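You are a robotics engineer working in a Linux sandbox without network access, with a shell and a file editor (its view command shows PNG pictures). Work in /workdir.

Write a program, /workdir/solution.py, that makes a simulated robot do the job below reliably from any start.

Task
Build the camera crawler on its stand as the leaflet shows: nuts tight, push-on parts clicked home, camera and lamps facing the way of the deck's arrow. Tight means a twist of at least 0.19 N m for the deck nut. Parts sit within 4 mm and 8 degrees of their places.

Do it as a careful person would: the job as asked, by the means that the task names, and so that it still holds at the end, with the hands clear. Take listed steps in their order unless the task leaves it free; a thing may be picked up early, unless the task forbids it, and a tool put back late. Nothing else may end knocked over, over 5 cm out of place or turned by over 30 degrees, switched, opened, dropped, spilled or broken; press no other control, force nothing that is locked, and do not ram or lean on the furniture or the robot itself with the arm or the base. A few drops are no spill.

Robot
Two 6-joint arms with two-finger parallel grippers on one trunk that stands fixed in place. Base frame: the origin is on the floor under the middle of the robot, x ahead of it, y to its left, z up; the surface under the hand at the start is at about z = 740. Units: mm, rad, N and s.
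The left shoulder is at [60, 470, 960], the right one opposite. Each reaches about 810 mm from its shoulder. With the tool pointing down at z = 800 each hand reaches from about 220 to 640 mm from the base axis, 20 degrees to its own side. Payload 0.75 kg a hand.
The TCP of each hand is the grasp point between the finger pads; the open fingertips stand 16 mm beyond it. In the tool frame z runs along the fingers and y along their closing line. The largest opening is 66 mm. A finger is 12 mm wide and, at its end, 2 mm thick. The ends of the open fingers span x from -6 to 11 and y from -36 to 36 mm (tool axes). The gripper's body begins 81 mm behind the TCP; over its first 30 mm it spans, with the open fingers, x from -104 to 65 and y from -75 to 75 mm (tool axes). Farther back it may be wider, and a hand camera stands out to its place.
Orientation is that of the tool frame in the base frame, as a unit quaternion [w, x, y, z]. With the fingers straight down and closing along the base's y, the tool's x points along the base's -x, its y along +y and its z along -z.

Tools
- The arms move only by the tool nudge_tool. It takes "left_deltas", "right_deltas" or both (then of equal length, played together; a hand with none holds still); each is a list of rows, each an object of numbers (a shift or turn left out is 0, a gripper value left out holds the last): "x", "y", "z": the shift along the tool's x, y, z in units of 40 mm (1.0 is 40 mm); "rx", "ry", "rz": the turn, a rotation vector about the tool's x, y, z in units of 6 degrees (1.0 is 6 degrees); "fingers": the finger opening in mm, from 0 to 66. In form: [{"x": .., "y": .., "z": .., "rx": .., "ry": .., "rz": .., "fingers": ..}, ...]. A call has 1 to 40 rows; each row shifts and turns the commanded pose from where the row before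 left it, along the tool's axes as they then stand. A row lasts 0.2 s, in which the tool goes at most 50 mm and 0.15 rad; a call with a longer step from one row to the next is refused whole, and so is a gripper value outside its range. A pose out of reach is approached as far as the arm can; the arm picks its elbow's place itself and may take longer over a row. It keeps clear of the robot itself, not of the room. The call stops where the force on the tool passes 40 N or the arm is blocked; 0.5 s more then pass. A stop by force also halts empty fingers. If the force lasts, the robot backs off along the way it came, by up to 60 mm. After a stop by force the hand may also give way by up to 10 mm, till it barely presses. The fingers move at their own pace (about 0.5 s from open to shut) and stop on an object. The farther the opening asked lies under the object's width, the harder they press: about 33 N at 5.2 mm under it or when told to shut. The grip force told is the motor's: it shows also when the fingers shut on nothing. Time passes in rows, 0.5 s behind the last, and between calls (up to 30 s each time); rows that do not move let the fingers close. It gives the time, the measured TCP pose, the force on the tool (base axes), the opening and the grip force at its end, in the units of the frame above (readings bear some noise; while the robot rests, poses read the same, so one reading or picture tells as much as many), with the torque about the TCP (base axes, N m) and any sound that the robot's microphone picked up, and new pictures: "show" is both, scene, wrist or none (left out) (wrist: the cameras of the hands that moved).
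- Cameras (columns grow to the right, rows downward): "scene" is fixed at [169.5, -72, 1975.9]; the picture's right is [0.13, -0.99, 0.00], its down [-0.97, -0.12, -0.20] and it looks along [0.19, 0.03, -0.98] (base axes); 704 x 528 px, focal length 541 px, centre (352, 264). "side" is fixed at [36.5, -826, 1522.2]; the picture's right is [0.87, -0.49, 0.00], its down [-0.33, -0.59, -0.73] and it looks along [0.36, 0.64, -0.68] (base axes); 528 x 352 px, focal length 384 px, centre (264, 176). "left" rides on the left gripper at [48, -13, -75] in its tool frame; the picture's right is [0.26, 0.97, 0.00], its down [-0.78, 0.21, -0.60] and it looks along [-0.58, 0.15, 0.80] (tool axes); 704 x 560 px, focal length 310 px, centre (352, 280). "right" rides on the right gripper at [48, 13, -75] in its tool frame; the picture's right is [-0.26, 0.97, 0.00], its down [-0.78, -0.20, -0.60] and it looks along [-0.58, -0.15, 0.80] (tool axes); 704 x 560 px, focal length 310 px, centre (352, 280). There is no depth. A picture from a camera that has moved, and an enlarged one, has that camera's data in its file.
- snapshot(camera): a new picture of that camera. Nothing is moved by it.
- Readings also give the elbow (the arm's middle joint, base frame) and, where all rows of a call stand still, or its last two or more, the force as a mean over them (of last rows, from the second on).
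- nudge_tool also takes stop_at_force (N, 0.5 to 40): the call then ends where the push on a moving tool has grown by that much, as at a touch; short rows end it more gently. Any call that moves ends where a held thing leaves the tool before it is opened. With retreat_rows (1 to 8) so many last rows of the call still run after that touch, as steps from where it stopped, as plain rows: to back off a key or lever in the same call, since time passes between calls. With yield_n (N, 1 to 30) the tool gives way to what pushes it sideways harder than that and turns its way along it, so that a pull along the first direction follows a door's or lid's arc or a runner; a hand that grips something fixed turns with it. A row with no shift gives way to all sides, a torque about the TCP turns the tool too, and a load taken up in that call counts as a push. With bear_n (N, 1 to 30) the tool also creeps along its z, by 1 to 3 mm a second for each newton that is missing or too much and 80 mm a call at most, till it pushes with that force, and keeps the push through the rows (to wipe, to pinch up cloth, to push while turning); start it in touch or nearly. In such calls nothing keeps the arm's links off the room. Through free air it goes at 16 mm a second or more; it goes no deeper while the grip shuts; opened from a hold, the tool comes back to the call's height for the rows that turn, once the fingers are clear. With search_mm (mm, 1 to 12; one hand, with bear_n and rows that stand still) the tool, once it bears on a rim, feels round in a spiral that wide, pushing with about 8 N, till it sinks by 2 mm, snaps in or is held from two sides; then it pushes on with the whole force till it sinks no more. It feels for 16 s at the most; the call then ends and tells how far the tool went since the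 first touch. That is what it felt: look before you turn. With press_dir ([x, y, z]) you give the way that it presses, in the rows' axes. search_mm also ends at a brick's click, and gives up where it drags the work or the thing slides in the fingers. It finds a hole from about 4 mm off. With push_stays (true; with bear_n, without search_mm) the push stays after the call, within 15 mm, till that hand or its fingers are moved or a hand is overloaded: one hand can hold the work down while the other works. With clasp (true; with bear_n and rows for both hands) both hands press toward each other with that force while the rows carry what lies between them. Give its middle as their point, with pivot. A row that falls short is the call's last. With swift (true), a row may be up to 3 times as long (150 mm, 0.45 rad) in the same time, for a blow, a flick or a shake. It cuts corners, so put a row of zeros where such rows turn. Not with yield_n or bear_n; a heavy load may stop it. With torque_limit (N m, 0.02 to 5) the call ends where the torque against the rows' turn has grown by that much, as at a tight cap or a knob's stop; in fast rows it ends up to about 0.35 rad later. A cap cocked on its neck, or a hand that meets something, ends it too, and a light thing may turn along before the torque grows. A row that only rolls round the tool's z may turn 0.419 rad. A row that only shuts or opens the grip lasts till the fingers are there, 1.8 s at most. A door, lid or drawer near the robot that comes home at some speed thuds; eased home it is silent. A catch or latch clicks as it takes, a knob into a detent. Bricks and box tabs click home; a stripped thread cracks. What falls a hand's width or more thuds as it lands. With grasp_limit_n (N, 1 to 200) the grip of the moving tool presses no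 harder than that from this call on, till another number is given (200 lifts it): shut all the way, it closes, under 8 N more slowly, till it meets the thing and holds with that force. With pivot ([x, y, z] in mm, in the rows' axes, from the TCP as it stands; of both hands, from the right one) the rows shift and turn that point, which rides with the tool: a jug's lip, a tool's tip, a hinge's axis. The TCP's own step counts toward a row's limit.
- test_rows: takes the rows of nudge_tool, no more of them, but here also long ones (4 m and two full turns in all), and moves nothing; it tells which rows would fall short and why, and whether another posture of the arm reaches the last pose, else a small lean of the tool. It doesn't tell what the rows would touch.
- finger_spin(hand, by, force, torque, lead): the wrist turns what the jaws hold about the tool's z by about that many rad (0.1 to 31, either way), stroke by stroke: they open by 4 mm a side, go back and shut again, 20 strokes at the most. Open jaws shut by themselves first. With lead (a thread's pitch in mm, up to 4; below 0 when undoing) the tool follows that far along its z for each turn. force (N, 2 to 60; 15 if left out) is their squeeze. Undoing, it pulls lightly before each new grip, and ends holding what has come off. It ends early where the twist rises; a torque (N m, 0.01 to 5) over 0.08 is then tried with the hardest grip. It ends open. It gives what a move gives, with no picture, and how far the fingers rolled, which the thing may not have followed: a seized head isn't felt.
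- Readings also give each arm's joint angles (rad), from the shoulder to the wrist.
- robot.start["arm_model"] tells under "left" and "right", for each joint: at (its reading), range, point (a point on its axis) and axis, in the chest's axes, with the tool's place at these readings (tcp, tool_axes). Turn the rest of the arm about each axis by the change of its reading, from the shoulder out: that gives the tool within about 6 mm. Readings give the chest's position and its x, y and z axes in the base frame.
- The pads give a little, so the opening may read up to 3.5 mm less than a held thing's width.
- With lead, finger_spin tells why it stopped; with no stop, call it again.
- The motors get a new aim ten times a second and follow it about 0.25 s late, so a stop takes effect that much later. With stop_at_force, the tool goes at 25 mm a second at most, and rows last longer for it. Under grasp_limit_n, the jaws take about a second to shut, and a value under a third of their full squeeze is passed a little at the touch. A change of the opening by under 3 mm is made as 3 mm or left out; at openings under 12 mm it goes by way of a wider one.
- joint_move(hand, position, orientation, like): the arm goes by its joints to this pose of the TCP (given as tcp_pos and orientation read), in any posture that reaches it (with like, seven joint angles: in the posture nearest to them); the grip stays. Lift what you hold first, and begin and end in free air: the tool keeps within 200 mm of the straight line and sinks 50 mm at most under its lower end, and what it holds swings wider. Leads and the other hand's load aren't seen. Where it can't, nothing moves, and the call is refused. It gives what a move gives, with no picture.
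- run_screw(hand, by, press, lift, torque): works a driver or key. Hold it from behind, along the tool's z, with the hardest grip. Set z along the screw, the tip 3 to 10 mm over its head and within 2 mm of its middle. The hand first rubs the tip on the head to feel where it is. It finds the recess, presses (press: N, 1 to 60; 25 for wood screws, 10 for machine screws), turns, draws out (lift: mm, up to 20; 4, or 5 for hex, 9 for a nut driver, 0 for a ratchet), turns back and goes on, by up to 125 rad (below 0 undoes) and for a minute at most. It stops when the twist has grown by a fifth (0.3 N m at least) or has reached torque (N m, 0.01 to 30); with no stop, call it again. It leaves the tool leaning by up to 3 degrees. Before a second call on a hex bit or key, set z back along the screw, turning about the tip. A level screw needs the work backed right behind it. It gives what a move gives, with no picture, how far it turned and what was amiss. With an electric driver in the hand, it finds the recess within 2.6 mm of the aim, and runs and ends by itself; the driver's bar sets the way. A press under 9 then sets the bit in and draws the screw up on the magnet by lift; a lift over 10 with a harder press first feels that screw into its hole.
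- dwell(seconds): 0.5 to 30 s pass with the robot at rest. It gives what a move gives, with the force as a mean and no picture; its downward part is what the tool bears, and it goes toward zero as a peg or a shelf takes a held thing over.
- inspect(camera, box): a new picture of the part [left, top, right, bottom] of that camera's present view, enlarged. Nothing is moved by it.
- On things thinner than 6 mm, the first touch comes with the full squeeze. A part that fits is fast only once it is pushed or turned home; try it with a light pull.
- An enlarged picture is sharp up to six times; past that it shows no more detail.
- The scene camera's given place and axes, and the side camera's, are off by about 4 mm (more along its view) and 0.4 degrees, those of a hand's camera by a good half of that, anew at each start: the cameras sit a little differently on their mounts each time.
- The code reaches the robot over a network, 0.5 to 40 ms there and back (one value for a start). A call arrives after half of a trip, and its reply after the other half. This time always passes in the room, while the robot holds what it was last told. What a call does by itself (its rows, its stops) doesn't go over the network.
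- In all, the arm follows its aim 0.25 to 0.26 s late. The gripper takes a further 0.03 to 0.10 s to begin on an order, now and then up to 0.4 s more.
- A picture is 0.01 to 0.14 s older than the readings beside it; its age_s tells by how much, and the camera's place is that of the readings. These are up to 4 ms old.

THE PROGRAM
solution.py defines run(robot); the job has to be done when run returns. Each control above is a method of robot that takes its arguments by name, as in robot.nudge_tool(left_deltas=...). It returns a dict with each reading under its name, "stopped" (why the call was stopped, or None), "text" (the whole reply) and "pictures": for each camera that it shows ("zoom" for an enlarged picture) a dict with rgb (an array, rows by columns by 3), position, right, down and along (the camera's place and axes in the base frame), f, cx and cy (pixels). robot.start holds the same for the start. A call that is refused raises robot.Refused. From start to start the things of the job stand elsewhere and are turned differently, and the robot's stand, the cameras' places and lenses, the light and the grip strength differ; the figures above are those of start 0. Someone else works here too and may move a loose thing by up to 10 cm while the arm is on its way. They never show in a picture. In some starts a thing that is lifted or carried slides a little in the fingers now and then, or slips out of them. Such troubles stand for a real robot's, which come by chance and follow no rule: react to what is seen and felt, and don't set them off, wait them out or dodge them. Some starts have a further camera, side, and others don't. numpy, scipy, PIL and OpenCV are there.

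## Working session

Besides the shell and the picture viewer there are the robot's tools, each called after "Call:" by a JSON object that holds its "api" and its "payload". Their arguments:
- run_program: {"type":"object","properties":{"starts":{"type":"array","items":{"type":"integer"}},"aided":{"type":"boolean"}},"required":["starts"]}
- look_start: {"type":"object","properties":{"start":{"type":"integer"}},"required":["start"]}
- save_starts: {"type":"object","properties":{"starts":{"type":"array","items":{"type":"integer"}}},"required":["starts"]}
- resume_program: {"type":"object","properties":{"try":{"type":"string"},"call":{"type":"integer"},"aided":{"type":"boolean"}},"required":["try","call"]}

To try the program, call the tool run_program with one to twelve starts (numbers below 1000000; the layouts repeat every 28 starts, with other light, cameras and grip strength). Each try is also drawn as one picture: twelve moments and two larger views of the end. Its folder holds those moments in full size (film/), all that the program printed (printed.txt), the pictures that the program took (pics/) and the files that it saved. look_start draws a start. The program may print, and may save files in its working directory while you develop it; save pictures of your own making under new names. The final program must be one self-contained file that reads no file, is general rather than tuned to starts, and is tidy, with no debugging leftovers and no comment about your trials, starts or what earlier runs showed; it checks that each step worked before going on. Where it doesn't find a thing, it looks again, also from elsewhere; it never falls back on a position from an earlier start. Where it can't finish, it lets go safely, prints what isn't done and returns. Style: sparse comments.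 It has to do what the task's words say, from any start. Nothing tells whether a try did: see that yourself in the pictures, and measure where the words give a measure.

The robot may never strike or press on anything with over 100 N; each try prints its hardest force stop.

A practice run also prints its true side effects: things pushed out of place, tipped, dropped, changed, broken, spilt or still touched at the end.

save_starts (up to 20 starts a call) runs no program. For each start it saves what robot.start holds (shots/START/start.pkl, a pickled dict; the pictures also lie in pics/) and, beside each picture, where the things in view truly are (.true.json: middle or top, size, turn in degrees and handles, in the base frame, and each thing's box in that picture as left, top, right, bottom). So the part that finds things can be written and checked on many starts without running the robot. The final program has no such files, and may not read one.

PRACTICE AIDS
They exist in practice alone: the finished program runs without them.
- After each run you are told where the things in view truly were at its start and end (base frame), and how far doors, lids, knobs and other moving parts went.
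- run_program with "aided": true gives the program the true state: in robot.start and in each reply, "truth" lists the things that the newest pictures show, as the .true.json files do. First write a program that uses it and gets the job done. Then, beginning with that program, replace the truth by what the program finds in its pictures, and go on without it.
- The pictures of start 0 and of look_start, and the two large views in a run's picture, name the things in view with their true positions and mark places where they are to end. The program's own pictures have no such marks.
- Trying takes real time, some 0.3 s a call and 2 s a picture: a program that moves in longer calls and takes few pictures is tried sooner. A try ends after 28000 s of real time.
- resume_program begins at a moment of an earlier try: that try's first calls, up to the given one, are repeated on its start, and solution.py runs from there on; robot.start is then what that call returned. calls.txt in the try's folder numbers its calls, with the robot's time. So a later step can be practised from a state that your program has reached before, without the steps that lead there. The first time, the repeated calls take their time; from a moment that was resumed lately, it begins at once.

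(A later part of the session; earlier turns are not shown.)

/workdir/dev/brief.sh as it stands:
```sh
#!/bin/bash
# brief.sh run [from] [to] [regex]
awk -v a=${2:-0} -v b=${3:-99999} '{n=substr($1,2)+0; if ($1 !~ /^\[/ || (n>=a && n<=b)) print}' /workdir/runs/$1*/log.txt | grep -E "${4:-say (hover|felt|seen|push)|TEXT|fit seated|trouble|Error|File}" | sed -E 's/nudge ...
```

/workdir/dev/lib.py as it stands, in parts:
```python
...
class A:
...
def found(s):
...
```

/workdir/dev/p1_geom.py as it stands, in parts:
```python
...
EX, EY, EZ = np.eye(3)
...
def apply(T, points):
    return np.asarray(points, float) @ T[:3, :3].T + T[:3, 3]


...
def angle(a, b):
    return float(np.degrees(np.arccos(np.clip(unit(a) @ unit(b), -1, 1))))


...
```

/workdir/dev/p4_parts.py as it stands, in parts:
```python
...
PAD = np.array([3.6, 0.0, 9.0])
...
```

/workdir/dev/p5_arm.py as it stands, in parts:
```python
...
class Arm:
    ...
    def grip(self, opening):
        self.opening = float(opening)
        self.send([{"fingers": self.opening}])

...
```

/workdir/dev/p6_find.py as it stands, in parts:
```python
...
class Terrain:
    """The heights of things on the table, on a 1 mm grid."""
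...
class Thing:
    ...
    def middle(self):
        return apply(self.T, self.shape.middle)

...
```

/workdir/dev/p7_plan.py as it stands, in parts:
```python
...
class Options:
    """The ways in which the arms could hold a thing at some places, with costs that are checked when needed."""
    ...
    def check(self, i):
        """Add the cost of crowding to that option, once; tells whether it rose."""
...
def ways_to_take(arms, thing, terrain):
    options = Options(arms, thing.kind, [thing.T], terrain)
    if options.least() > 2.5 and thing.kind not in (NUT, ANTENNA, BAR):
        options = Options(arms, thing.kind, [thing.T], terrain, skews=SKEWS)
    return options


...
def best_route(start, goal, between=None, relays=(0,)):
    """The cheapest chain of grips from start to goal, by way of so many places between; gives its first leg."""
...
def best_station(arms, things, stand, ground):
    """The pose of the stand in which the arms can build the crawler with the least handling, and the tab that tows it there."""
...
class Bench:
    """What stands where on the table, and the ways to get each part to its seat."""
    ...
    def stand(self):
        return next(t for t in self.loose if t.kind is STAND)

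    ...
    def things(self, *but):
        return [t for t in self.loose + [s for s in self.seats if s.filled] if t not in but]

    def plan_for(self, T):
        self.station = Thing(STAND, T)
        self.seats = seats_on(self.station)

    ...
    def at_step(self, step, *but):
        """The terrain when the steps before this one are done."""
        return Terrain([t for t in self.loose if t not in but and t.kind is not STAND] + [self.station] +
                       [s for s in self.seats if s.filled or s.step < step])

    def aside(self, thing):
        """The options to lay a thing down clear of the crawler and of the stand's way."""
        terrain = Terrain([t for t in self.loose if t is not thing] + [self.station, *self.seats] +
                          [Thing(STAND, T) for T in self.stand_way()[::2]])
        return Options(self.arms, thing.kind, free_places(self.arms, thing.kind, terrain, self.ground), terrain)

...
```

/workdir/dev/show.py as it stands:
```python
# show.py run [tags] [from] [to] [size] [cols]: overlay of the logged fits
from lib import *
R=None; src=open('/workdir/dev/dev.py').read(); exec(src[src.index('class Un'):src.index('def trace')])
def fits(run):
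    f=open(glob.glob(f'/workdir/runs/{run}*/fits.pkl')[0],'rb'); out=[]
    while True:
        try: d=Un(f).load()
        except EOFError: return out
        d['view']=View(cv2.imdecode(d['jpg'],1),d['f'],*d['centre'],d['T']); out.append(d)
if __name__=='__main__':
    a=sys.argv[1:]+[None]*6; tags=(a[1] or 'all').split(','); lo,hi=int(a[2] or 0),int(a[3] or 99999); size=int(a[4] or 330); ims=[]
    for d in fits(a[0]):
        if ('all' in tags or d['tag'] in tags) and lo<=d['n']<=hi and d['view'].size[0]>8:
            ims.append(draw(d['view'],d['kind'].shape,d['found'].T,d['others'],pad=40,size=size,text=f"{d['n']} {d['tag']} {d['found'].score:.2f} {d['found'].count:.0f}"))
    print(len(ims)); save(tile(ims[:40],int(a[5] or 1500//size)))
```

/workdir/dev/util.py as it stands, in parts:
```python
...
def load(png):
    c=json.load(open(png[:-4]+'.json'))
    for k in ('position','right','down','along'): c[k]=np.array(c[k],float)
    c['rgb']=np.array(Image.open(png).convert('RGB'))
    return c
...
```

```bash
cd /workdir
dev/brief.sh 034 700 730 "roll"; dev/brief.sh 034 835 860 "roll"; dev/brief.sh 034 940 1260 "push|hover roll|truth.*bar|CHECKP.* 1[78] " 220; cat /tmp/plan.txt | cut -c1-900
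```

```text
[704] roll -1.38 0.10 -0.01 22.10 [ 1.08 -0.65 -0.56] False
[705] roll 0.00 0.10 -0.01 22.10 [-0.62 -0.63 -0.84] False
[706] roll 1.38 0.09 -0.02 22.10 [-1.11 0.17 -1.14] False
[707] roll 2.74 0.19 0.08 22.10 [ 0.1 0.55 -1.05] False
[714] roll -2.47 -0.34 -0.45 22.10 [-0.39 -0.5 -0.69] True
[715] roll -2.44 0.21 0.10 22.10 [-0.18 -0.12 -0.71] False
[716] roll -2.40 0.30 0.19 22.20 [-0.28 -0.02 -0.7 ] False
[717] roll -2.35 0.30 0.19 22.20 [-0.38 -0.01 -0.7 ] False
[718] roll -2.31 0.35 0.24 22.20 [-0.48 0.09 -0.7 ] False
[719] roll -2.26 0.36 0.25 22.40 [-0.47 0.18 -0.6 ] False
[720] roll -2.21 0.40 0.29 22.40 [-0.58 0.28 -0.6 ] False
[837] roll -1.38 0.15 0.03 23.80 [-0.47 0.27 -0.9 ] False
[838] roll 0.00 0.12 -0.01 23.80 [ 0.02 0.06 -1.03] False
[839] roll 1.38 0.12 -0.00 23.80 [ 0.22 -0.25 -1.34] False
[840] roll 2.72 -0.25 -0.37 22.10 [-0.49 -0.64 -0.73] True
[849] roll -2.71 -0.32 -0.44 22.10 [-0.56 0.26 -2.17] True
[850] roll -2.69 0.27 0.15 22.10 [-0.55 0.46 -2.48] False
[851] roll -2.64 0.36 0.24 22.20 [-0.35 0.55 -2.49] False
[852] roll -2.60 0.41 0.29 22.40 [-0.25 0.35 -2.49] False
[949] push 5 6.09 [1.4 0.3 7.1] 59.10
[950] push 9 6.10 [-2.4 -2.2 10. ] 59.10
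[951] push 13 5.98 [-1.5 -2.5 14.3] 59.10
[952] push 17 5.88 [-0.7 -1.1 18.1] 59.10
[953] push 21 5.07 [ 2.8 1.6 21.4] 59.10
[1073] push 5 5.04 [3.3 6.1 9.5] 22.80
[1074] push 9 4.94 [ 1.6 6.3 13.5] 22.80
[1075] push 13 3.95 [ 2.9 6.8 16.7] 22.80
[1110] push 5 5.61 [ 5.7 5.2 12.8] 11.60
[1111] push 9 5.21 [ 2.2 2.2 14.9] 11.60
[1112] push 13 3.29 [ 6.3 5.9 18. ] 11.60
[1157] CHECKPOINT 17 clock 2084.2 real 938 cpu 69
[1157] CHECKPOINT 17 clock 2084.2 real 938 cpu 69
[1161] CHECKPOINT 17 clock 2089.8 real 944 cpu 71
[1186] CHECKPOINT 17 clock 2125.5 real 961 cpu 72
[1186] hover roll bar [ 0.5 0. 14.8 -0.2 -0.1 -0. ]
[1191] push 5 2.14 [-2. -2.1 4.1] 8.50
[1192] push 5 2.04 [2.6 1.9 8.6] 8.50
[1197] CHECKPOINT 18 clock 2139.3 real 969 cpu 73
[1197] CHECKPOINT 18 clock 2139.3 real 969 cpu 73
[1207] truth [('stand', 396.0, -32.0, 167.0, 0, [740.0, 796.0]), ('chassis', 396.0, -33.0, 167.0, 0, [786.0, 847.0]), ('bar', 388.0, -73.0, -13.0, 0, [834.0, 933.0])] model [390. -72.4 883. ] 167
[1211] push 5 7.31 [-1. -0.8 2.2] 26.00
[1212] push 5 3.65 [-0.6 -2.1 5.1] 26.00
[1213] push 5 3.54 [0.6 1.9 9.9] 25.90
[1214] push 9 3.44 [ 1.8 2.1 13.9] 26.00
[1215] push 13 3.44 [ 2.9 3.7 18.7] 26.00
[1216] push 17 3.33 [ 4.3 4.3 23.9] 26.00
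[1217] push 21 3.33 [ 5.4 7.2 27.7] 26.00
[1218] push 25 3.12 [ 4.6 4.5 30.7] 26.00
[1222] CHECKPOINT 18 clock 2180.9 real 998 cpu 78
[1232] truth [('stand', 396.0, -32.0, 167.0, 0, [740.0, 796.0]), ('chassis', 396.0, -33.0, 167.0, 0, [786.0, 847.0]), ('bar', 388.0, -73.0, -13.0, 0, [834.0, 933.0])] model [390.1 -72.2 883. ] 167
[1237] push 5 10.71 [1.5 1.1 2.6] 26.00
[1238] push 5 4.98 [0.7 0.7 2.6] 26.00
[1239] push 5 3.49 [1.6 1.9 7.4] 26.00
[1240] push 9 3.29 [-0.2 -1.5 11.3] 26.10
[1241] push 13 3.08 [ 4.9 6.3 18.9] 26.10
[1242] push 17 2.97 [ 5.7 6.9 22.4] 26.10
[1243] push 21 2.85 [ 5.7 6.9 25.7] 26.10
[1244] push 25 2.77 [ 0.7 -0.6 28.7] 26.10
[1248] CHECKPOINT 18 clock 2222.4 real 1025 cpu 83
[1258] truth [('stand', 396.0, -32.0, 167.0, 0, [740.0, 796.0]), ('chassis', 396.0, -33.0, 167.0, 0, [786.0, 847.0]), ('bar', 388.0, -73.0, -13.0, 0, [834.0, 933.0])] model [390.1 -72.6 883. ] 167
0: [505.  -6.] 63 -> [332. -39.] -5 (12s) wheR11/11* NOCLEAR mast camera NOCLEAR mast camera NOCLEAR mast camera | chaL4/0 wheR0/0 wheR0/0 wheR26/0 NOROUTE(wheel unit [ 644. -454.  768.] r0 take 1 put 0 aside 0) batL7/0 bumR11/0 bumR0/0 decL8/0 decR0/0 decR30/30 recL0/0 masR30/30* masL45/45* masL45/45 lamR30/60 lamR15/15* lamR45/45* lamR0/0 antR0/0 antR0/0 rolR0/0 rolR0/0 | 23 legs 18s
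1: [461.  38.] 2 -> [347. -52.] -178 (10s) lamR0/0* decL30/30* | chaL14/15 wheR0/0 wheR0/0 wheR15/15 wheR4/4* wheR26/0 batL15/15 bumR0/0 bumR0/0 decL13/15 decL0/0 decR15/15 recL30/30 masR39/60 lamR45/45 lamR30/60* lamR0/0 antR0/0 antR15/15 rolR0/0 rolR0/0 | 23 legs 15s
2: [569. 165.] 95 -> [370.  66.] 65 (10s) recR0/0* wheL25/29* lamL45/45* | chaL4/0 wheR0/0 wheL11/15 wheR15/15 wheR30/30 batL0/0 bumR0/0 bumR45/45* bumL45/45* bumL60/30 decL1/0 decR0/0 decR30/30 recR0/0 NOROUTE(mast camera [ 671. -363.  760.] r1 take 1 put 0 aside 0) lamL15/15 NOROUTE(lamp [ 479. -368.  752.] r1 take 2 put 0 aside 0) antR0/0 antR0/0 rolR15/15 rolR30/30 | 22 legs 15s
3: [527.  38.] 59 -> [321.  28.] 131 (13s) wheL4/4* lamR0/0* | chaL7/0 wheR0/0 wheR0/0 wheL11/15 wheR15/29* wheR26/0 batL0/0 bumR0/0 bumR45/45* bumL45/45* bumL0/0 decL1/0 decR1/0 decR30/30 recL17/15 masR45/45 lamR45/45* lamR0/0 lamR15/15* lamR45/45* lamR15/15 antR0/0 antR15/15 rolR0/0 rolR30/30 | 27 legs 22s
4: [517.  29.] 90 -> [394. -45.] -32 (10s) wheR14/4* antR15/15* decL0/0* | chaL15/15 wheR0/0 wheR11/15 wheR15/11* wheR26/0 wheR15/11* wheR26/0 batL15/15 bumR2/0 bumR45/45* bumR0/0 decL15/15 decR1/0 decL30/30 recL0/0 masR15/75* masR45/45* masR15/75 lamR29/60* lamR15/15 NOROUTE(lamp [600. -30. 752.] r2 take inf put 0 aside 0) antR0/0 antR0/0 rolR0/0 rolR30/30* rolL15/15 | 28 legs 21s
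5: [527.  12.] 90 -> [410.  19.] 53 (10s) decR0/0* decL0/0* | chaL7/0 wheR0/0 wheR15/15 wheR39/30 wheR4/4* wheR39/30 batL0/0 bumR0/0 NOROUTE(bumper [ 312. -420.  750.] r0 take 0 put 2 aside 0) decL1/0 decL0/0 decR0/0 recL15/15 NOROUTE(mast camera [ 685. -415.  760.] r1 take 2 put 0 aside 0) NOROUTE(lamp [ 422. -296.  761.] r1 take 3 put 0 aside 0) NOROUTE(lamp [ 391. -482.  752.] r1 take 0 put 0 aside 0) antR0/0 antR0/0 rolR15/15 rolR15/15 | 18 legs 22s
6: [504.  53.] 171 -> [385. -37.] -2 (11s) wheR26/26* | chaL16/15 wheR0/0 wheR18/15 wheR26/0 wheR35/15 batL15/15 bumR0/0 bumR15/15 decL14/15 decR0/0 decR0/0 recL0/0 NOROUTE(mast camera [ 475. -202.  769.] r1 take 4 put 0 aside 0) lamR45/45* lamR0/0 NOROUTE(lamp [ 638. -116.  752.] r1 take 2 put 1 aside 0) antR0/0 antR0/0 rolR0/0 rolR15/15 | 19 legs 16s
7: [530.  57.] 168 -> [386. -39.] -4 (11s) NOCLEAR bumper wheR8/8* lamL15/15* lamL15/15* decR0/0* NOCLEAR bumper NOCLEAR bumper | chaL16/15 wheR0/0 wheR15/15 wheR15/15 wheR62/30 batL15/15 bumR2/0 NOROUTE(bumper [575. -87. 750.] r0 take inf put 2 aside 0) decL16/15 decR0/0 decR15/15 recL20/15 NOROUTE(mast camera [ 626. -449.  771.] r1 take 1 put 0 aside 0) lamL45/45 lamL45/45* lamL45/45 antR0/0 antR0/0 rolR0/0 rolR15/15 | 22 legs 17s
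8: [527. 128.] 86 -> [389.  82.] 62 (10s) wheL49/50* decL0/0* | chaL6/0 wheR0/0 wheL11/15 wheR30/30 wheR50/49* wheL49/45 batL0/0 bumR1/0 bumR45/45* bumL30/30* bumL60/30 decL8/0 decL0/0 decR15/15 recL15/15 NOROUTE(mast camera [ 548. -396.  760.] r1 take 1 put 0 aside 0) lamR0/0* lamL30/60* lamL0/0 NOROUTE(lamp [ 598. -334.  760.] r1 take 3 put 0 aside 0) antR0/0 antR0/0 rolR30/30 rolR30/30 | 24 legs 18s
9: [511. 121.] 90 -> [390.  98.] 60 (10s) wheR50/50* decL0/0* | chaL6/0 wheR0/0 wheR11/15 wheL45/45 wheR15/29* wheR41/41* wheL39/30 batL3/0 bumR0/0 bumR45/45* bumL30/30* bumL60/30 decL1/0 decL0/0 decL15/15 recL3/0 NOROUTE(mast camera [ 652. -368.  760.] r1 take 1 put 0 aside 0) lamR0/0* lamL30/60* lamL0/0 lamR0/0* lamL30/60* lamL0/0 antR0/0 antR0/0 rolR30/30 rolR30/30 | 28 legs 22s
10: [565. 142.] 114 -> [389.  99.] 62 (10s) wheR17/26* lamL0/0* decL15/15* decL0/0* | chaL0/0 wheR0/0 wheR26/0 wheR45/45 wheR4/4* wheR50/45 batL0/0 bumR8/0 NOROUTE(bumper [ 666. -302.  758.] r0 take 3 put 2 aside 0) decL1/0 decL0/0 decL15/15 recL11/0 NOROUTE(mast camera [ 617. -358.  760.] r1 take 1 put 0 aside 0) lamL45/45* lamL0/0 NOROUTE(lamp [ 371. -164.  761.] r1 take 2 put 0 aside 0) antR0/0 antR0/0 rolR30/30 rolR30/30 | 22 legs 20s
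11: [560. 326.] 160 -> [530. 350.] -1 (9s) | chaL4/0 wheL15/15 wheL30/30 wheL30/30 wheL45/45 batL2/0 bumR2/0* bumL15/15 bumR0/0* bumL15/15 decL0/0 decL1/0 decL30/30 recL15/15* recL0/0 masL15/75 lamR0/0* lamL45/45 lamR14/15* lamL45/45 antL0/0 antL0/0 rolR15/15* rolL15/15 rolR15/15* rolL15/15 | 26 legs 17s
12: [520.  40.] -6 -> [322.  -9.] 85 (11s) bumL0/0* lamR0/0* antR15/15* decL0/0* | chaL1/0 wheR0/0 wheR0/0 wheR15/15 wheR15/11* wheR41/15 batL0/0 bumL0/0 bumR15/15 decL0/0 decL0/0 decR0/0 recL15/15 masR33/45 lamR45/45 lamR45/45* lamR15/15 antR0/0 antR15/15 rolR0/0 rolR0/0 | 25 legs 16s
13: [492.  57.] 45 -> [347. -16.] 2 (11s) wheL4/4* lamL45/45* | chaL0/0 wheR0/0 wheR0/0 wheL11/15 wheR30/30 batL0/0 bumR0/0 bumR14/15 decL0/0 decR0/0 decR30/30 recL15/15 NOROUTE(mast camera [ 657. -350.  760.] r1 take 1 put 0 aside 0) lamL15/75 lamR0/0* lamR45/45* lamR0/0 antR0/0 antR15/15 rolR0/0 rolR15/15 | 22 legs 15s
14: [577. 259.] 167 -> [413. 288.] -40 (9s) | chaL0/0 wheL4/30 wheL45/45 wheR4/4* wheL41/15 wheR29/29* wheL41/15 batL0/0 bumL0/0 bumR0/0* bumL45/45 decL0/0 decL30/30 decR15/15* decL0/0 recL15/15 masL30/30* masL45/45 lamL45/45 lamL15/15* lamL45/45 antL15/15 antL15/15 rolR0/0* rolL15/15 rolR0/0* rolL15/15 | 27 legs 18s
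15: [577.  41.] 156 -> [394.  17.] 31 (8s) recR0/0* decR15/15* decR0/0* | chaL4/0 wheR0/0 wheR11/15 wheR39/30 wheR27/27* wheR38/38* wheL62/30 batL2/0 bumR4/0 NOROUTE(bumper [ 315. -221.  760.] r0 take 1 put 3 aside 0) decL1/0 decR0/0 decR15/15 recR15/15 masR14/75* masR45/45* masR15/75 NOROUTE(lamp [ 462. -460.  752.] r1 take 2 put 0 aside 0) NOROUTE(lamp [494. -78. 752.] r1 take 2 put 0 aside 0) antR0/0 antR0/0 rolR15/15 rolR15/15 | 23 legs 19s
16: [586.  -8.] 36 -> [408. -47.] -13 (9s) lamR0/0* lamL15/15* decL15/15* | chaL15/15 wheR0/0 wheR13/15 wheR11/15 wheR39/30 batL15/15 bumR0/0 bumR42/30 decL10/15 decR0/0 decL30/30 recL0/0 NOROUTE(mast camera [ 587. -153.  760.] r1 take 1 put 0 aside 0) lamL30/60 lamR45/45 antR0/0 antR15/15 rolR0/0 rolR15/15 | 21 legs 12s
17: [530. 141.] 78 -> [337.  77.] 57 (9s) wheL2/11* lamL0/0* decL0/0* | chaL4/0 wheR0/0 wheL11/15 wheR26/0 wheL32/0 batL0/0 bumR0/0 bumR30/60* bumR30/30* bumL15/15* bumL60/30 decL1/0 decL0/0 decR0/0 recL15/15 NOROUTE(mast camera [ 339. -231.  769.] r1 take 1 put 0 aside 0) lamL45/45* lamL0/0 NOROUTE(lamp [ 658. -112.  752.] r1 take 4 put 0 aside 0) antR0/0 antR0/0 rolR15/15 rolR30/30 | 24 legs 18s
18: [494. 206.] 31 -> [353. 117.] 62 (10s) lamL15/15* antR0/0* | chaL4/0 wheR0/0 wheR15/15 wheR15/11* wheL41/15 wheR26/26* wheR50/45 batL0/0 bumR0/0 bumR2/0* bumL45/45* bumL0/0 decL1/0 decR15/15 decL0/0 recL15/15 masL37/30* masL45/45 lamL45/45* lamL0/0 lamR0/0* lamR45/45* lamL15/15 antL0/0 antR0/0 rolR30/30 rolR30/30 | 29 legs 23s
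19: [500.  32.] 72 -> [393.  34.] 49 (13s) lamL30/15* decR0/0* | chaL0/0 wheR0/0 wheR0/0 wheR30/30 wheR51/30 batL0/0 bumR0/0 bumL45/45* bumL0/0 decL8/0 decR0/0 decR30/30 recL1/0 NOROUTE(mast camera [ 611. -414.  771.] r1 take 1 put 0 aside 0) lamL45/45* lamL0/0 NOROUTE(lamp [ 430. -443.  752.] r1 take 2 put 0 aside 0) antR0/0 antR0/0 rolR15/15 rolR15/15 | 21 legs 18s
20: [519. -25.] -1 -> [409. -49.] -16 (11s) wheR4/4* NOCLEAR lamp decL15/15* NOCLEAR lamp NOCLEAR lamp | chaL12/15 wheR0/0 wheR11/15 wheR13/15 wheR45/45 batL15/15 bumR0/0 bumR15/15 decL16/15 decL15/15 decR15/15 recL2/0 NOROUTE(mast camera [ 682. -449.  760.] r1 take 2 put 0 aside 0) lamR0/0* lamR45/45* lamR0/0 NOROUTE(lamp [ 320. -162.  754.] r4 take inf put 1 aside 0) antR0/0 antR15/15 rolR0/0 rolR15/15 | 21 legs 22s
21: [552. 109.] 166 -> [395.  60.] 38 (13s) wheL26/26* wheL4/4* lamL0/0* decL15/15* | chaL0/0 wheR0/0 wheL11/15 wheL11/15 wheR15/29* wheR41/41* wheR39/30 batL2/0 bumR4/0 NOROUTE(bumper [ 638. -398.  750.] r0 take 0 put 2 aside 0) decL0/0 decR15/15 decL15/15 recL30/30 masR45/45* masR45/45* masR15/75 lamL45/45* lamL0/0 NOROUTE(lamp [ 402. -383.  752.] r1 take 0 put 0 aside 0) antR0/0 antR15/15 rolR15/15 rolR30/30 | 26 legs 25s
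22: [572. -81.] 50 -> [386. -68.] -62 (11s) wheL4/4* lamR45/45* | chaL12/15 wheR0/0 wheR0/0 wheL11/15 wheR15/15 batL15/15 bumR0/0 bumR0/0 decL16/15 decR0/0 decL30/30 recL2/0 NOROUTE(mast camera [ 773. -506.  760.] r1 take 5 put 0 aside 0) lamR30/60 lamR0/0* lamR45/45* lamR0/0 antR0/0 antR15/15 rolR0/0 rolR0/0 | 22 legs 16s
23: [616. 164.] 172 -> [446.  58.] 56 (10s) recR15/15* wheL54/50* lamL45/45* lamL45/45* | chaL0/0 wheL11/15 wheR15/15 wheR15/15 NOROUTE(wheel unit [ 580. -397.  770.] r3 take 0 put 1 aside 0) batL5/0 bumR1/0 NOROUTE(bumper [ 354. -142.  750.] r0 take 0 put 2 aside 0) decL1/15 NOROUTE(deck nut [658. -70. 761.] r0 take inf put 0 aside 0) NOROUTE(deck nut [ 680. -239.  762.] r0 take inf put 0 aside 0) recR0/0 NOROUTE(mast camera [ 474. -411.  760.] r1 take 1 put 0 aside 0) lamL30/60 lamL45/45 antR0/0 antR0/0 rolR30/30 rolR30/30 | 18 legs 20s
24: [504. 157.] -1 -> [384.  72.] -1 (10s) wheR49/50* antR0/0* decL0/0* | chaL3/0 wheR11/15 wheR30/30 wheR30/4* wheR41/15 wheL60/63* wheL11/15 batL0/0 bumR2/0 bumR45/45 decL0/0 decL0/0 decL45/45 recL0/0 NOROUTE(mast camera [ 634. -290.  769.] r1 take 2 put 0 aside 0) lamL45/45 lamR0/0* lamR45/45 antR0/0 antR15/15 rolR30/30 rolR0/0* rolL30/30 | 25 legs 16s
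25: [524. 137.] 23 -> [366.  36.] 180 (10s) wheR26/26* lamL15/15* lamL0/0* decL0/0* | chaL8/0 wheR0/0 wheR11/15 wheR0/0 wheR39/39* wheR56/30 batL0/0 bumR0/0 bumR30/30 decL1/0 decL0/0 NOROUTE(deck nut [849. 344. 752.] r1 take inf put 0 aside 0) recL15/15 masR45/45 lamL30/60* lamL0/0 lamL45/45* lamL0/0 antR15/15 antR0/0* antL45/45 rolR0/0 rolR45/45 | 26 legs 16s
26: [551.  81.] 54 -> [394.  66.] 44 (8s) lamL45/45* decL0/0* | chaL0/0 wheR0/0 wheR15/15 wheR39/30 wheR15/11* wheR50/45 batL0/0 bumR0/0 NOROUTE(bumper [ 333. -121.  758.] r0 take 1 put 2 aside 0) decL1/0 decL0/0 decR15/15 recL15/15 NOROUTE(mast camera [ 333. -191.  768.] r1 take 1 put 0 aside 0) lamL0/0 NOROUTE(lamp [ 414. -385.  752.] r1 take 0 put 0 aside 0) antR0/0 antR0/0 rolR30/30 rolR30/30 | 19 legs 18s
27: [599. 149.] 87 -> [390.  63.] 61 (10s) recL0/0* bumL0/0* wheL11/11* lamL45/45* | chaL1/0 wheR0/0 wheL11/15 wheR15/15 wheR30/4* wheR39/30 batL0/0 bumL0/0 bumR0/0 decL1/0 decR0/0 decR30/30 recL0/0 NOROUTE(mast camera [ 670. -351.  759.] r1 take 1 put 0 aside 0) lamL0/0 NOROUTE(lamp [ 351. -127.  760.] r1 take 0 put 0 aside 0) antR0/0 antR15/15 rolR30/30 rolR30/30 | 22 legs 16s
```

```bash
cd /workdir/dev; python3 show.py 034 seated 1195 1210 480 3
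```

```text
3
```

View /workdir/pics/m.png

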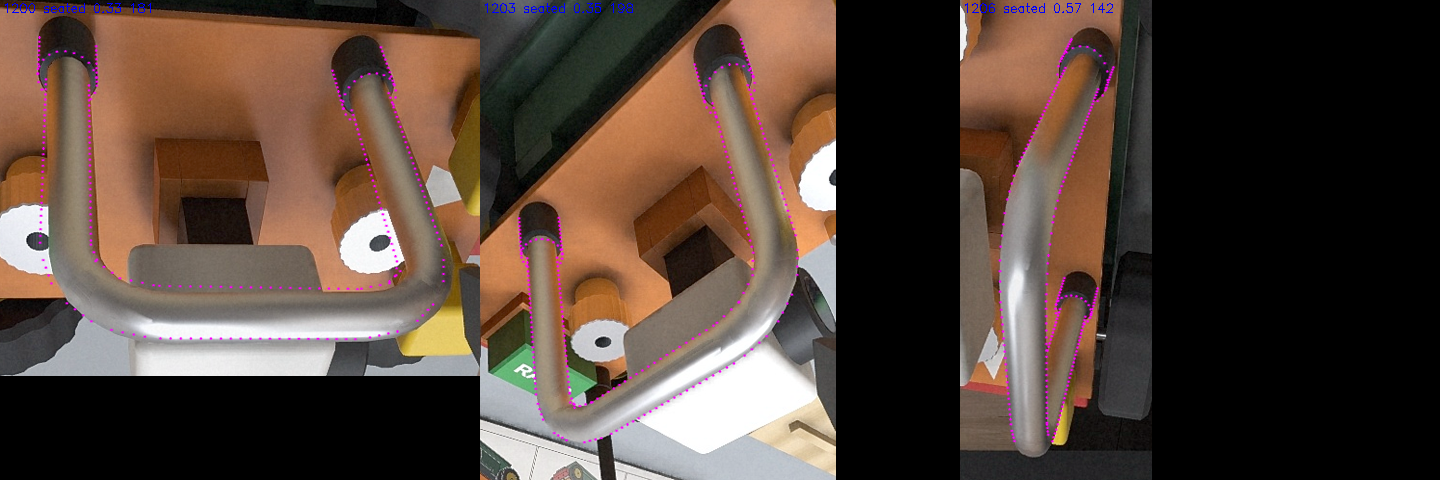

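```bash
cd /workdir/dev
cat > t28.py <<'EOF'
from lib import *
def tl(T): return angle(T[:3,2],-EZ)
def rest_of(kind,T): return int(np.argmax([max((r[2,:3]@S[:3,:3].T)@T[2,:3] for S in kind.twins) for r in kind.rests]))
s=int(sys.argv[1]); kind=globals()[sys.argv[2]]
b=Bench([A('left'),A('right')]); b.ground=np.load(f'/tmp/ground{s}.npy'); b.loose=found(s)
st,b.tow=best_station(b.arms,b.loose,b.stand,b.ground); b.plan_for(st); b.stand.T=st; b.tow=None
seats=[x for x in b.seats if x.kind is kind]
for x in b.seats:
    if x.step<seats[0].step: x.filled=True; b.loose=[t for t in b.loose if t.kind is not x.kind]
def desc(o,i):
    G=kind.grips[o.grip[i]]; return f"{'LR'[o.arm[i]]} ax{'xyz'[np.abs(G[:3,1]).argmax()]} at{apply(G,PAD).round()} z{G[:3,2].round(1)} tilt{tl(o.tool[i]):.0f} c{o.cost[i]:.1f}"
goal=Options(b.arms,kind,[x.entry for x in seats],b.at_step(seats[0].step),True)
n0=len(goal.cost)
for i in range(n0): goal.check(i)
print('goal',n0,np.isfinite(goal.cost).sum())
from collections import Counter
print(Counter((('LR'[goal.arm[i]]),'xyz'[np.abs(kind.grips[goal.grip[i]][:3,1]).argmax()],round(tl(goal.tool[i]))) for i in np.flatnonzero(np.isfinite(goal.cost))))
for t in [t for t in b.parts if t.kind is kind]:
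    t0=time.time(); be=b.aside(t); print(t.middle.round(),'r',rest_of(kind,t.T),'between',len(be.cost),'spots',np.unique((be.part@np.r_[kind.shape.middle,1])[:,:2].round(),axis=0).tolist())
    start=ways_to_take(b.arms,t,Terrain(b.things(t)))
    for rel in ((1,),(2,),(3,),(4,)):
        r=best_route(start,goal,be,rel); print(rel,r and (round(r.cost,1),r.pick.arm.side,tl(r.pick.tool),tl(r.put.tool),rest_of(kind,r.put.part)),f'{time.time()-t0:.1f}s',be.checked.sum())
EOF
export OMP_NUM_THREADS=1 OPENBLAS_NUM_THREADS=1; (python3 t28.py 2 CAMERA; python3 t28.py 2 LAMP) > /tmp/a.txt & (python3 t28.py 5 BUMPER;  python3 t28.py 13 CAMERA) > /tmp/b.txt; wait; cat /tmp/a.txt /tmp/b.txt
```

```text
goal 41 32
Counter({('L', 'y', 30): 4, ('L', 'y', 15): 4, ('L', 'x', 15): 4, ('L', 'y', 45): 3, ('L', 'y', 0): 2, ('L', 'y', 60): 2, ('L', 'x', 60): 2, ('L', 'x', 45): 2, ('L', 'x', 30): 2, ('L', 'x', 0): 2, ('R', 'y', 45): 2, ('L', 'y', 75): 1, ('R', 'y', 30): 1, ('R', 'y', 15): 1})
[ 671. -363.  760.] r 1 between 10802 spots [[478.0, 240.0], [490.0, 12.0], [526.0, -432.0], [538.0, 480.0], [550.0, 36.0], [574.0, -408.0], [574.0, 108.0], [598.0, 60.0], [634.0, 24.0]]
(1,) None 0.3s 8
(2,) None 0.4s 79
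(3,) None 0.6s 260
(4,) (np.float64(45.6), 'right', 15.000000003514101, 15.000000000337687, 1) 0.9s 459
goal 71 50
Counter({('L', 'x', 15): 8, ('L', 'y', 15): 6, ('L', 'x', 30): 6, ('L', 'y', 0): 4, ('L', 'y', 30): 4, ('L', 'y', 45): 4, ('L', 'y', 60): 4, ('L', 'y', 75): 4, ('L', 'x', 0): 4, ('L', 'y', 90): 3, ('L', 'x', 45): 3})
[303.   7. 752.] r 1 between 8927 spots [[358.0, -108.0], [370.0, -120.0], [454.0, -24.0], [466.0, 240.0], [490.0, 12.0], [526.0, -432.0], [526.0, 60.0], [526.0, 468.0], [550.0, 12.0]]
(1,) None 0.6s 149
(2,) None 0.9s 378
(3,) None 0.9s 378
(4,) None 0.9s 378
[ 479. -368.  752.] r 1 between 8920 spots [[358.0, -108.0], [370.0, -120.0], [454.0, -24.0], [466.0, 240.0], [490.0, 12.0], [526.0, -408.0], [526.0, 60.0], [526.0, 468.0], [550.0, 12.0]]
(1,) None 0.4s 98
(2,) None 1.7s 1152
(3,) None 3.1s 2366
(4,) None 3.6s 2829
goal 312 36
Counter({('R', 'x', 30): 8, ('R', 'x', 15): 8, ('L', 'x', 30): 6, ('L', 'x', 15): 6, ('R', 'x', 0): 4, ('L', 'x', 0): 2, ('R', 'x', 45): 2})
[ 422. -543.  750.] r 0 between 11786 spots [[514.0, -84.0], [514.0, 360.0], [526.0, -528.0], [526.0, 528.0], [562.0, -60.0], [586.0, -528.0], [598.0, -12.0], [622.0, -60.0], [634.0, 24.0]]
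(1,) (np.float64(9.1), 'right', 0.00011459665254114654, 0.00011459665254114654, 0) 0.3s 2
(2,) (np.float64(16.1), 'right', 0.00011459665254114654, 0.00011459665254114654, 0) 0.3s 3
(3,) (np.float64(23.1), 'right', 0.00011459665254114654, 0.00011459665254114654, 0) 0.3s 3
(4,) (np.float64(30.1), 'right', 0.00011459665254114654, 0.00011459665254114654, 0) 0.3s 3
[ 312. -420.  750.] r 0 between 11018 spots [[514.0, -84.0], [514.0, 360.0], [526.0, -84.0], [526.0, 528.0], [550.0, -528.0], [562.0, -60.0], [598.0, -12.0], [622.0, -60.0], [634.0, 24.0]]
(1,) (np.float64(9.5), 'right', 15.00000000168849, 15.000000000427665, 0) 0.3s 2
(2,) (np.float64(16.5), 'right', 15.00000000168849, 15.000000000427665, 0) 0.3s 3
(3,) (np.float64(23.5), 'right', 15.00000000168849, 15.000000000427665, 0) 0.3s 3
(4,) (np.float64(30.5), 'right', 15.00000000168849, 15.000000000427665, 0) 0.3s 3
goal 62 43
Counter({('R', 'y', 15): 4, ('L', 'y', 45): 2, ('L', 'y', 30): 2, ('L', 'y', 15): 2, ('L', 'y', 0): 2, ('L', 'x', 60): 2, ('L', 'x', 45): 2, ('L', 'x', 30): 2, ('L', 'x', 15): 2, ('L', 'x', 0): 2, ('R', 'y', 45): 2, ('R', 'y', 30): 2, ('R', 'y', 0): 2, ('R', 'x', 0): 2, ('R', 'x', 15): 2, ('R', 'x', 30): 2, ('R', 'x', 45): 2, ('R', 'x', 60): 2, ('L', 'y', 75): 1, ('L', 'y', 60): 1, ('R', 'y', 75): 1, ('R', 'y', 60): 1, ('R', 'x', 75): 1})
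[ 657. -350.  760.] r 1 between 16160 spots [[334.0, 144.0], [346.0, 144.0], [394.0, 156.0], [406.0, 156.0], [454.0, 156.0], [466.0, -468.0], [526.0, -468.0], [562.0, 60.0], [574.0, 0.0]]
(1,) None 0.4s 51
(2,) None 1.1s 720
(3,) (np.float64(36.4), 'right', 29.99999999782821, 60.000000000066166, 5) 1.1s 744
(4,) (np.float64(43.4), 'right', 29.99999999782821, 60.000000000066166, 5) 1.1s 768
```

```bash
cd /workdir; wc dev/p*.py; cat dev/mk.sh
```

```text
   221   1238   8940 dev/p1_geom.py
   291   1976  14559 dev/p2_vision.py
    54    358   2278 dev/p3_kin.py
   182   1746  11324 dev/p4_parts.py
   265   1602  13283 dev/p5_arm.py
   310   2112  16658 dev/p6_find.py
   426   2881  21789 dev/p7_plan.py
   605   3370  29897 dev/p8_job.py
   142    453   9946 dev/pm.py
  2496  15736 128674 total
#!/bin/bash
# mk.sh [try call] [experiment.py] : dev build of solution.py
cd /workdir/dev; (echo 'import os; os.environ["OMP_NUM_THREADS"] = os.environ["OPENBLAS_NUM_THREADS"] = "1"'; cat p[1-9]_*.py dev.py; echo 'cv2.setNumThreads(1)') > ../solution.py
if [ -n "$2" ]; then echo "RESUME = ('$1', $2)" >> ../solution.py; shift 2; fi
if [ -n "$1" ]; then cat $1 >> ../solution.py; fi
python3 -m py_compile ../solution.py
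```

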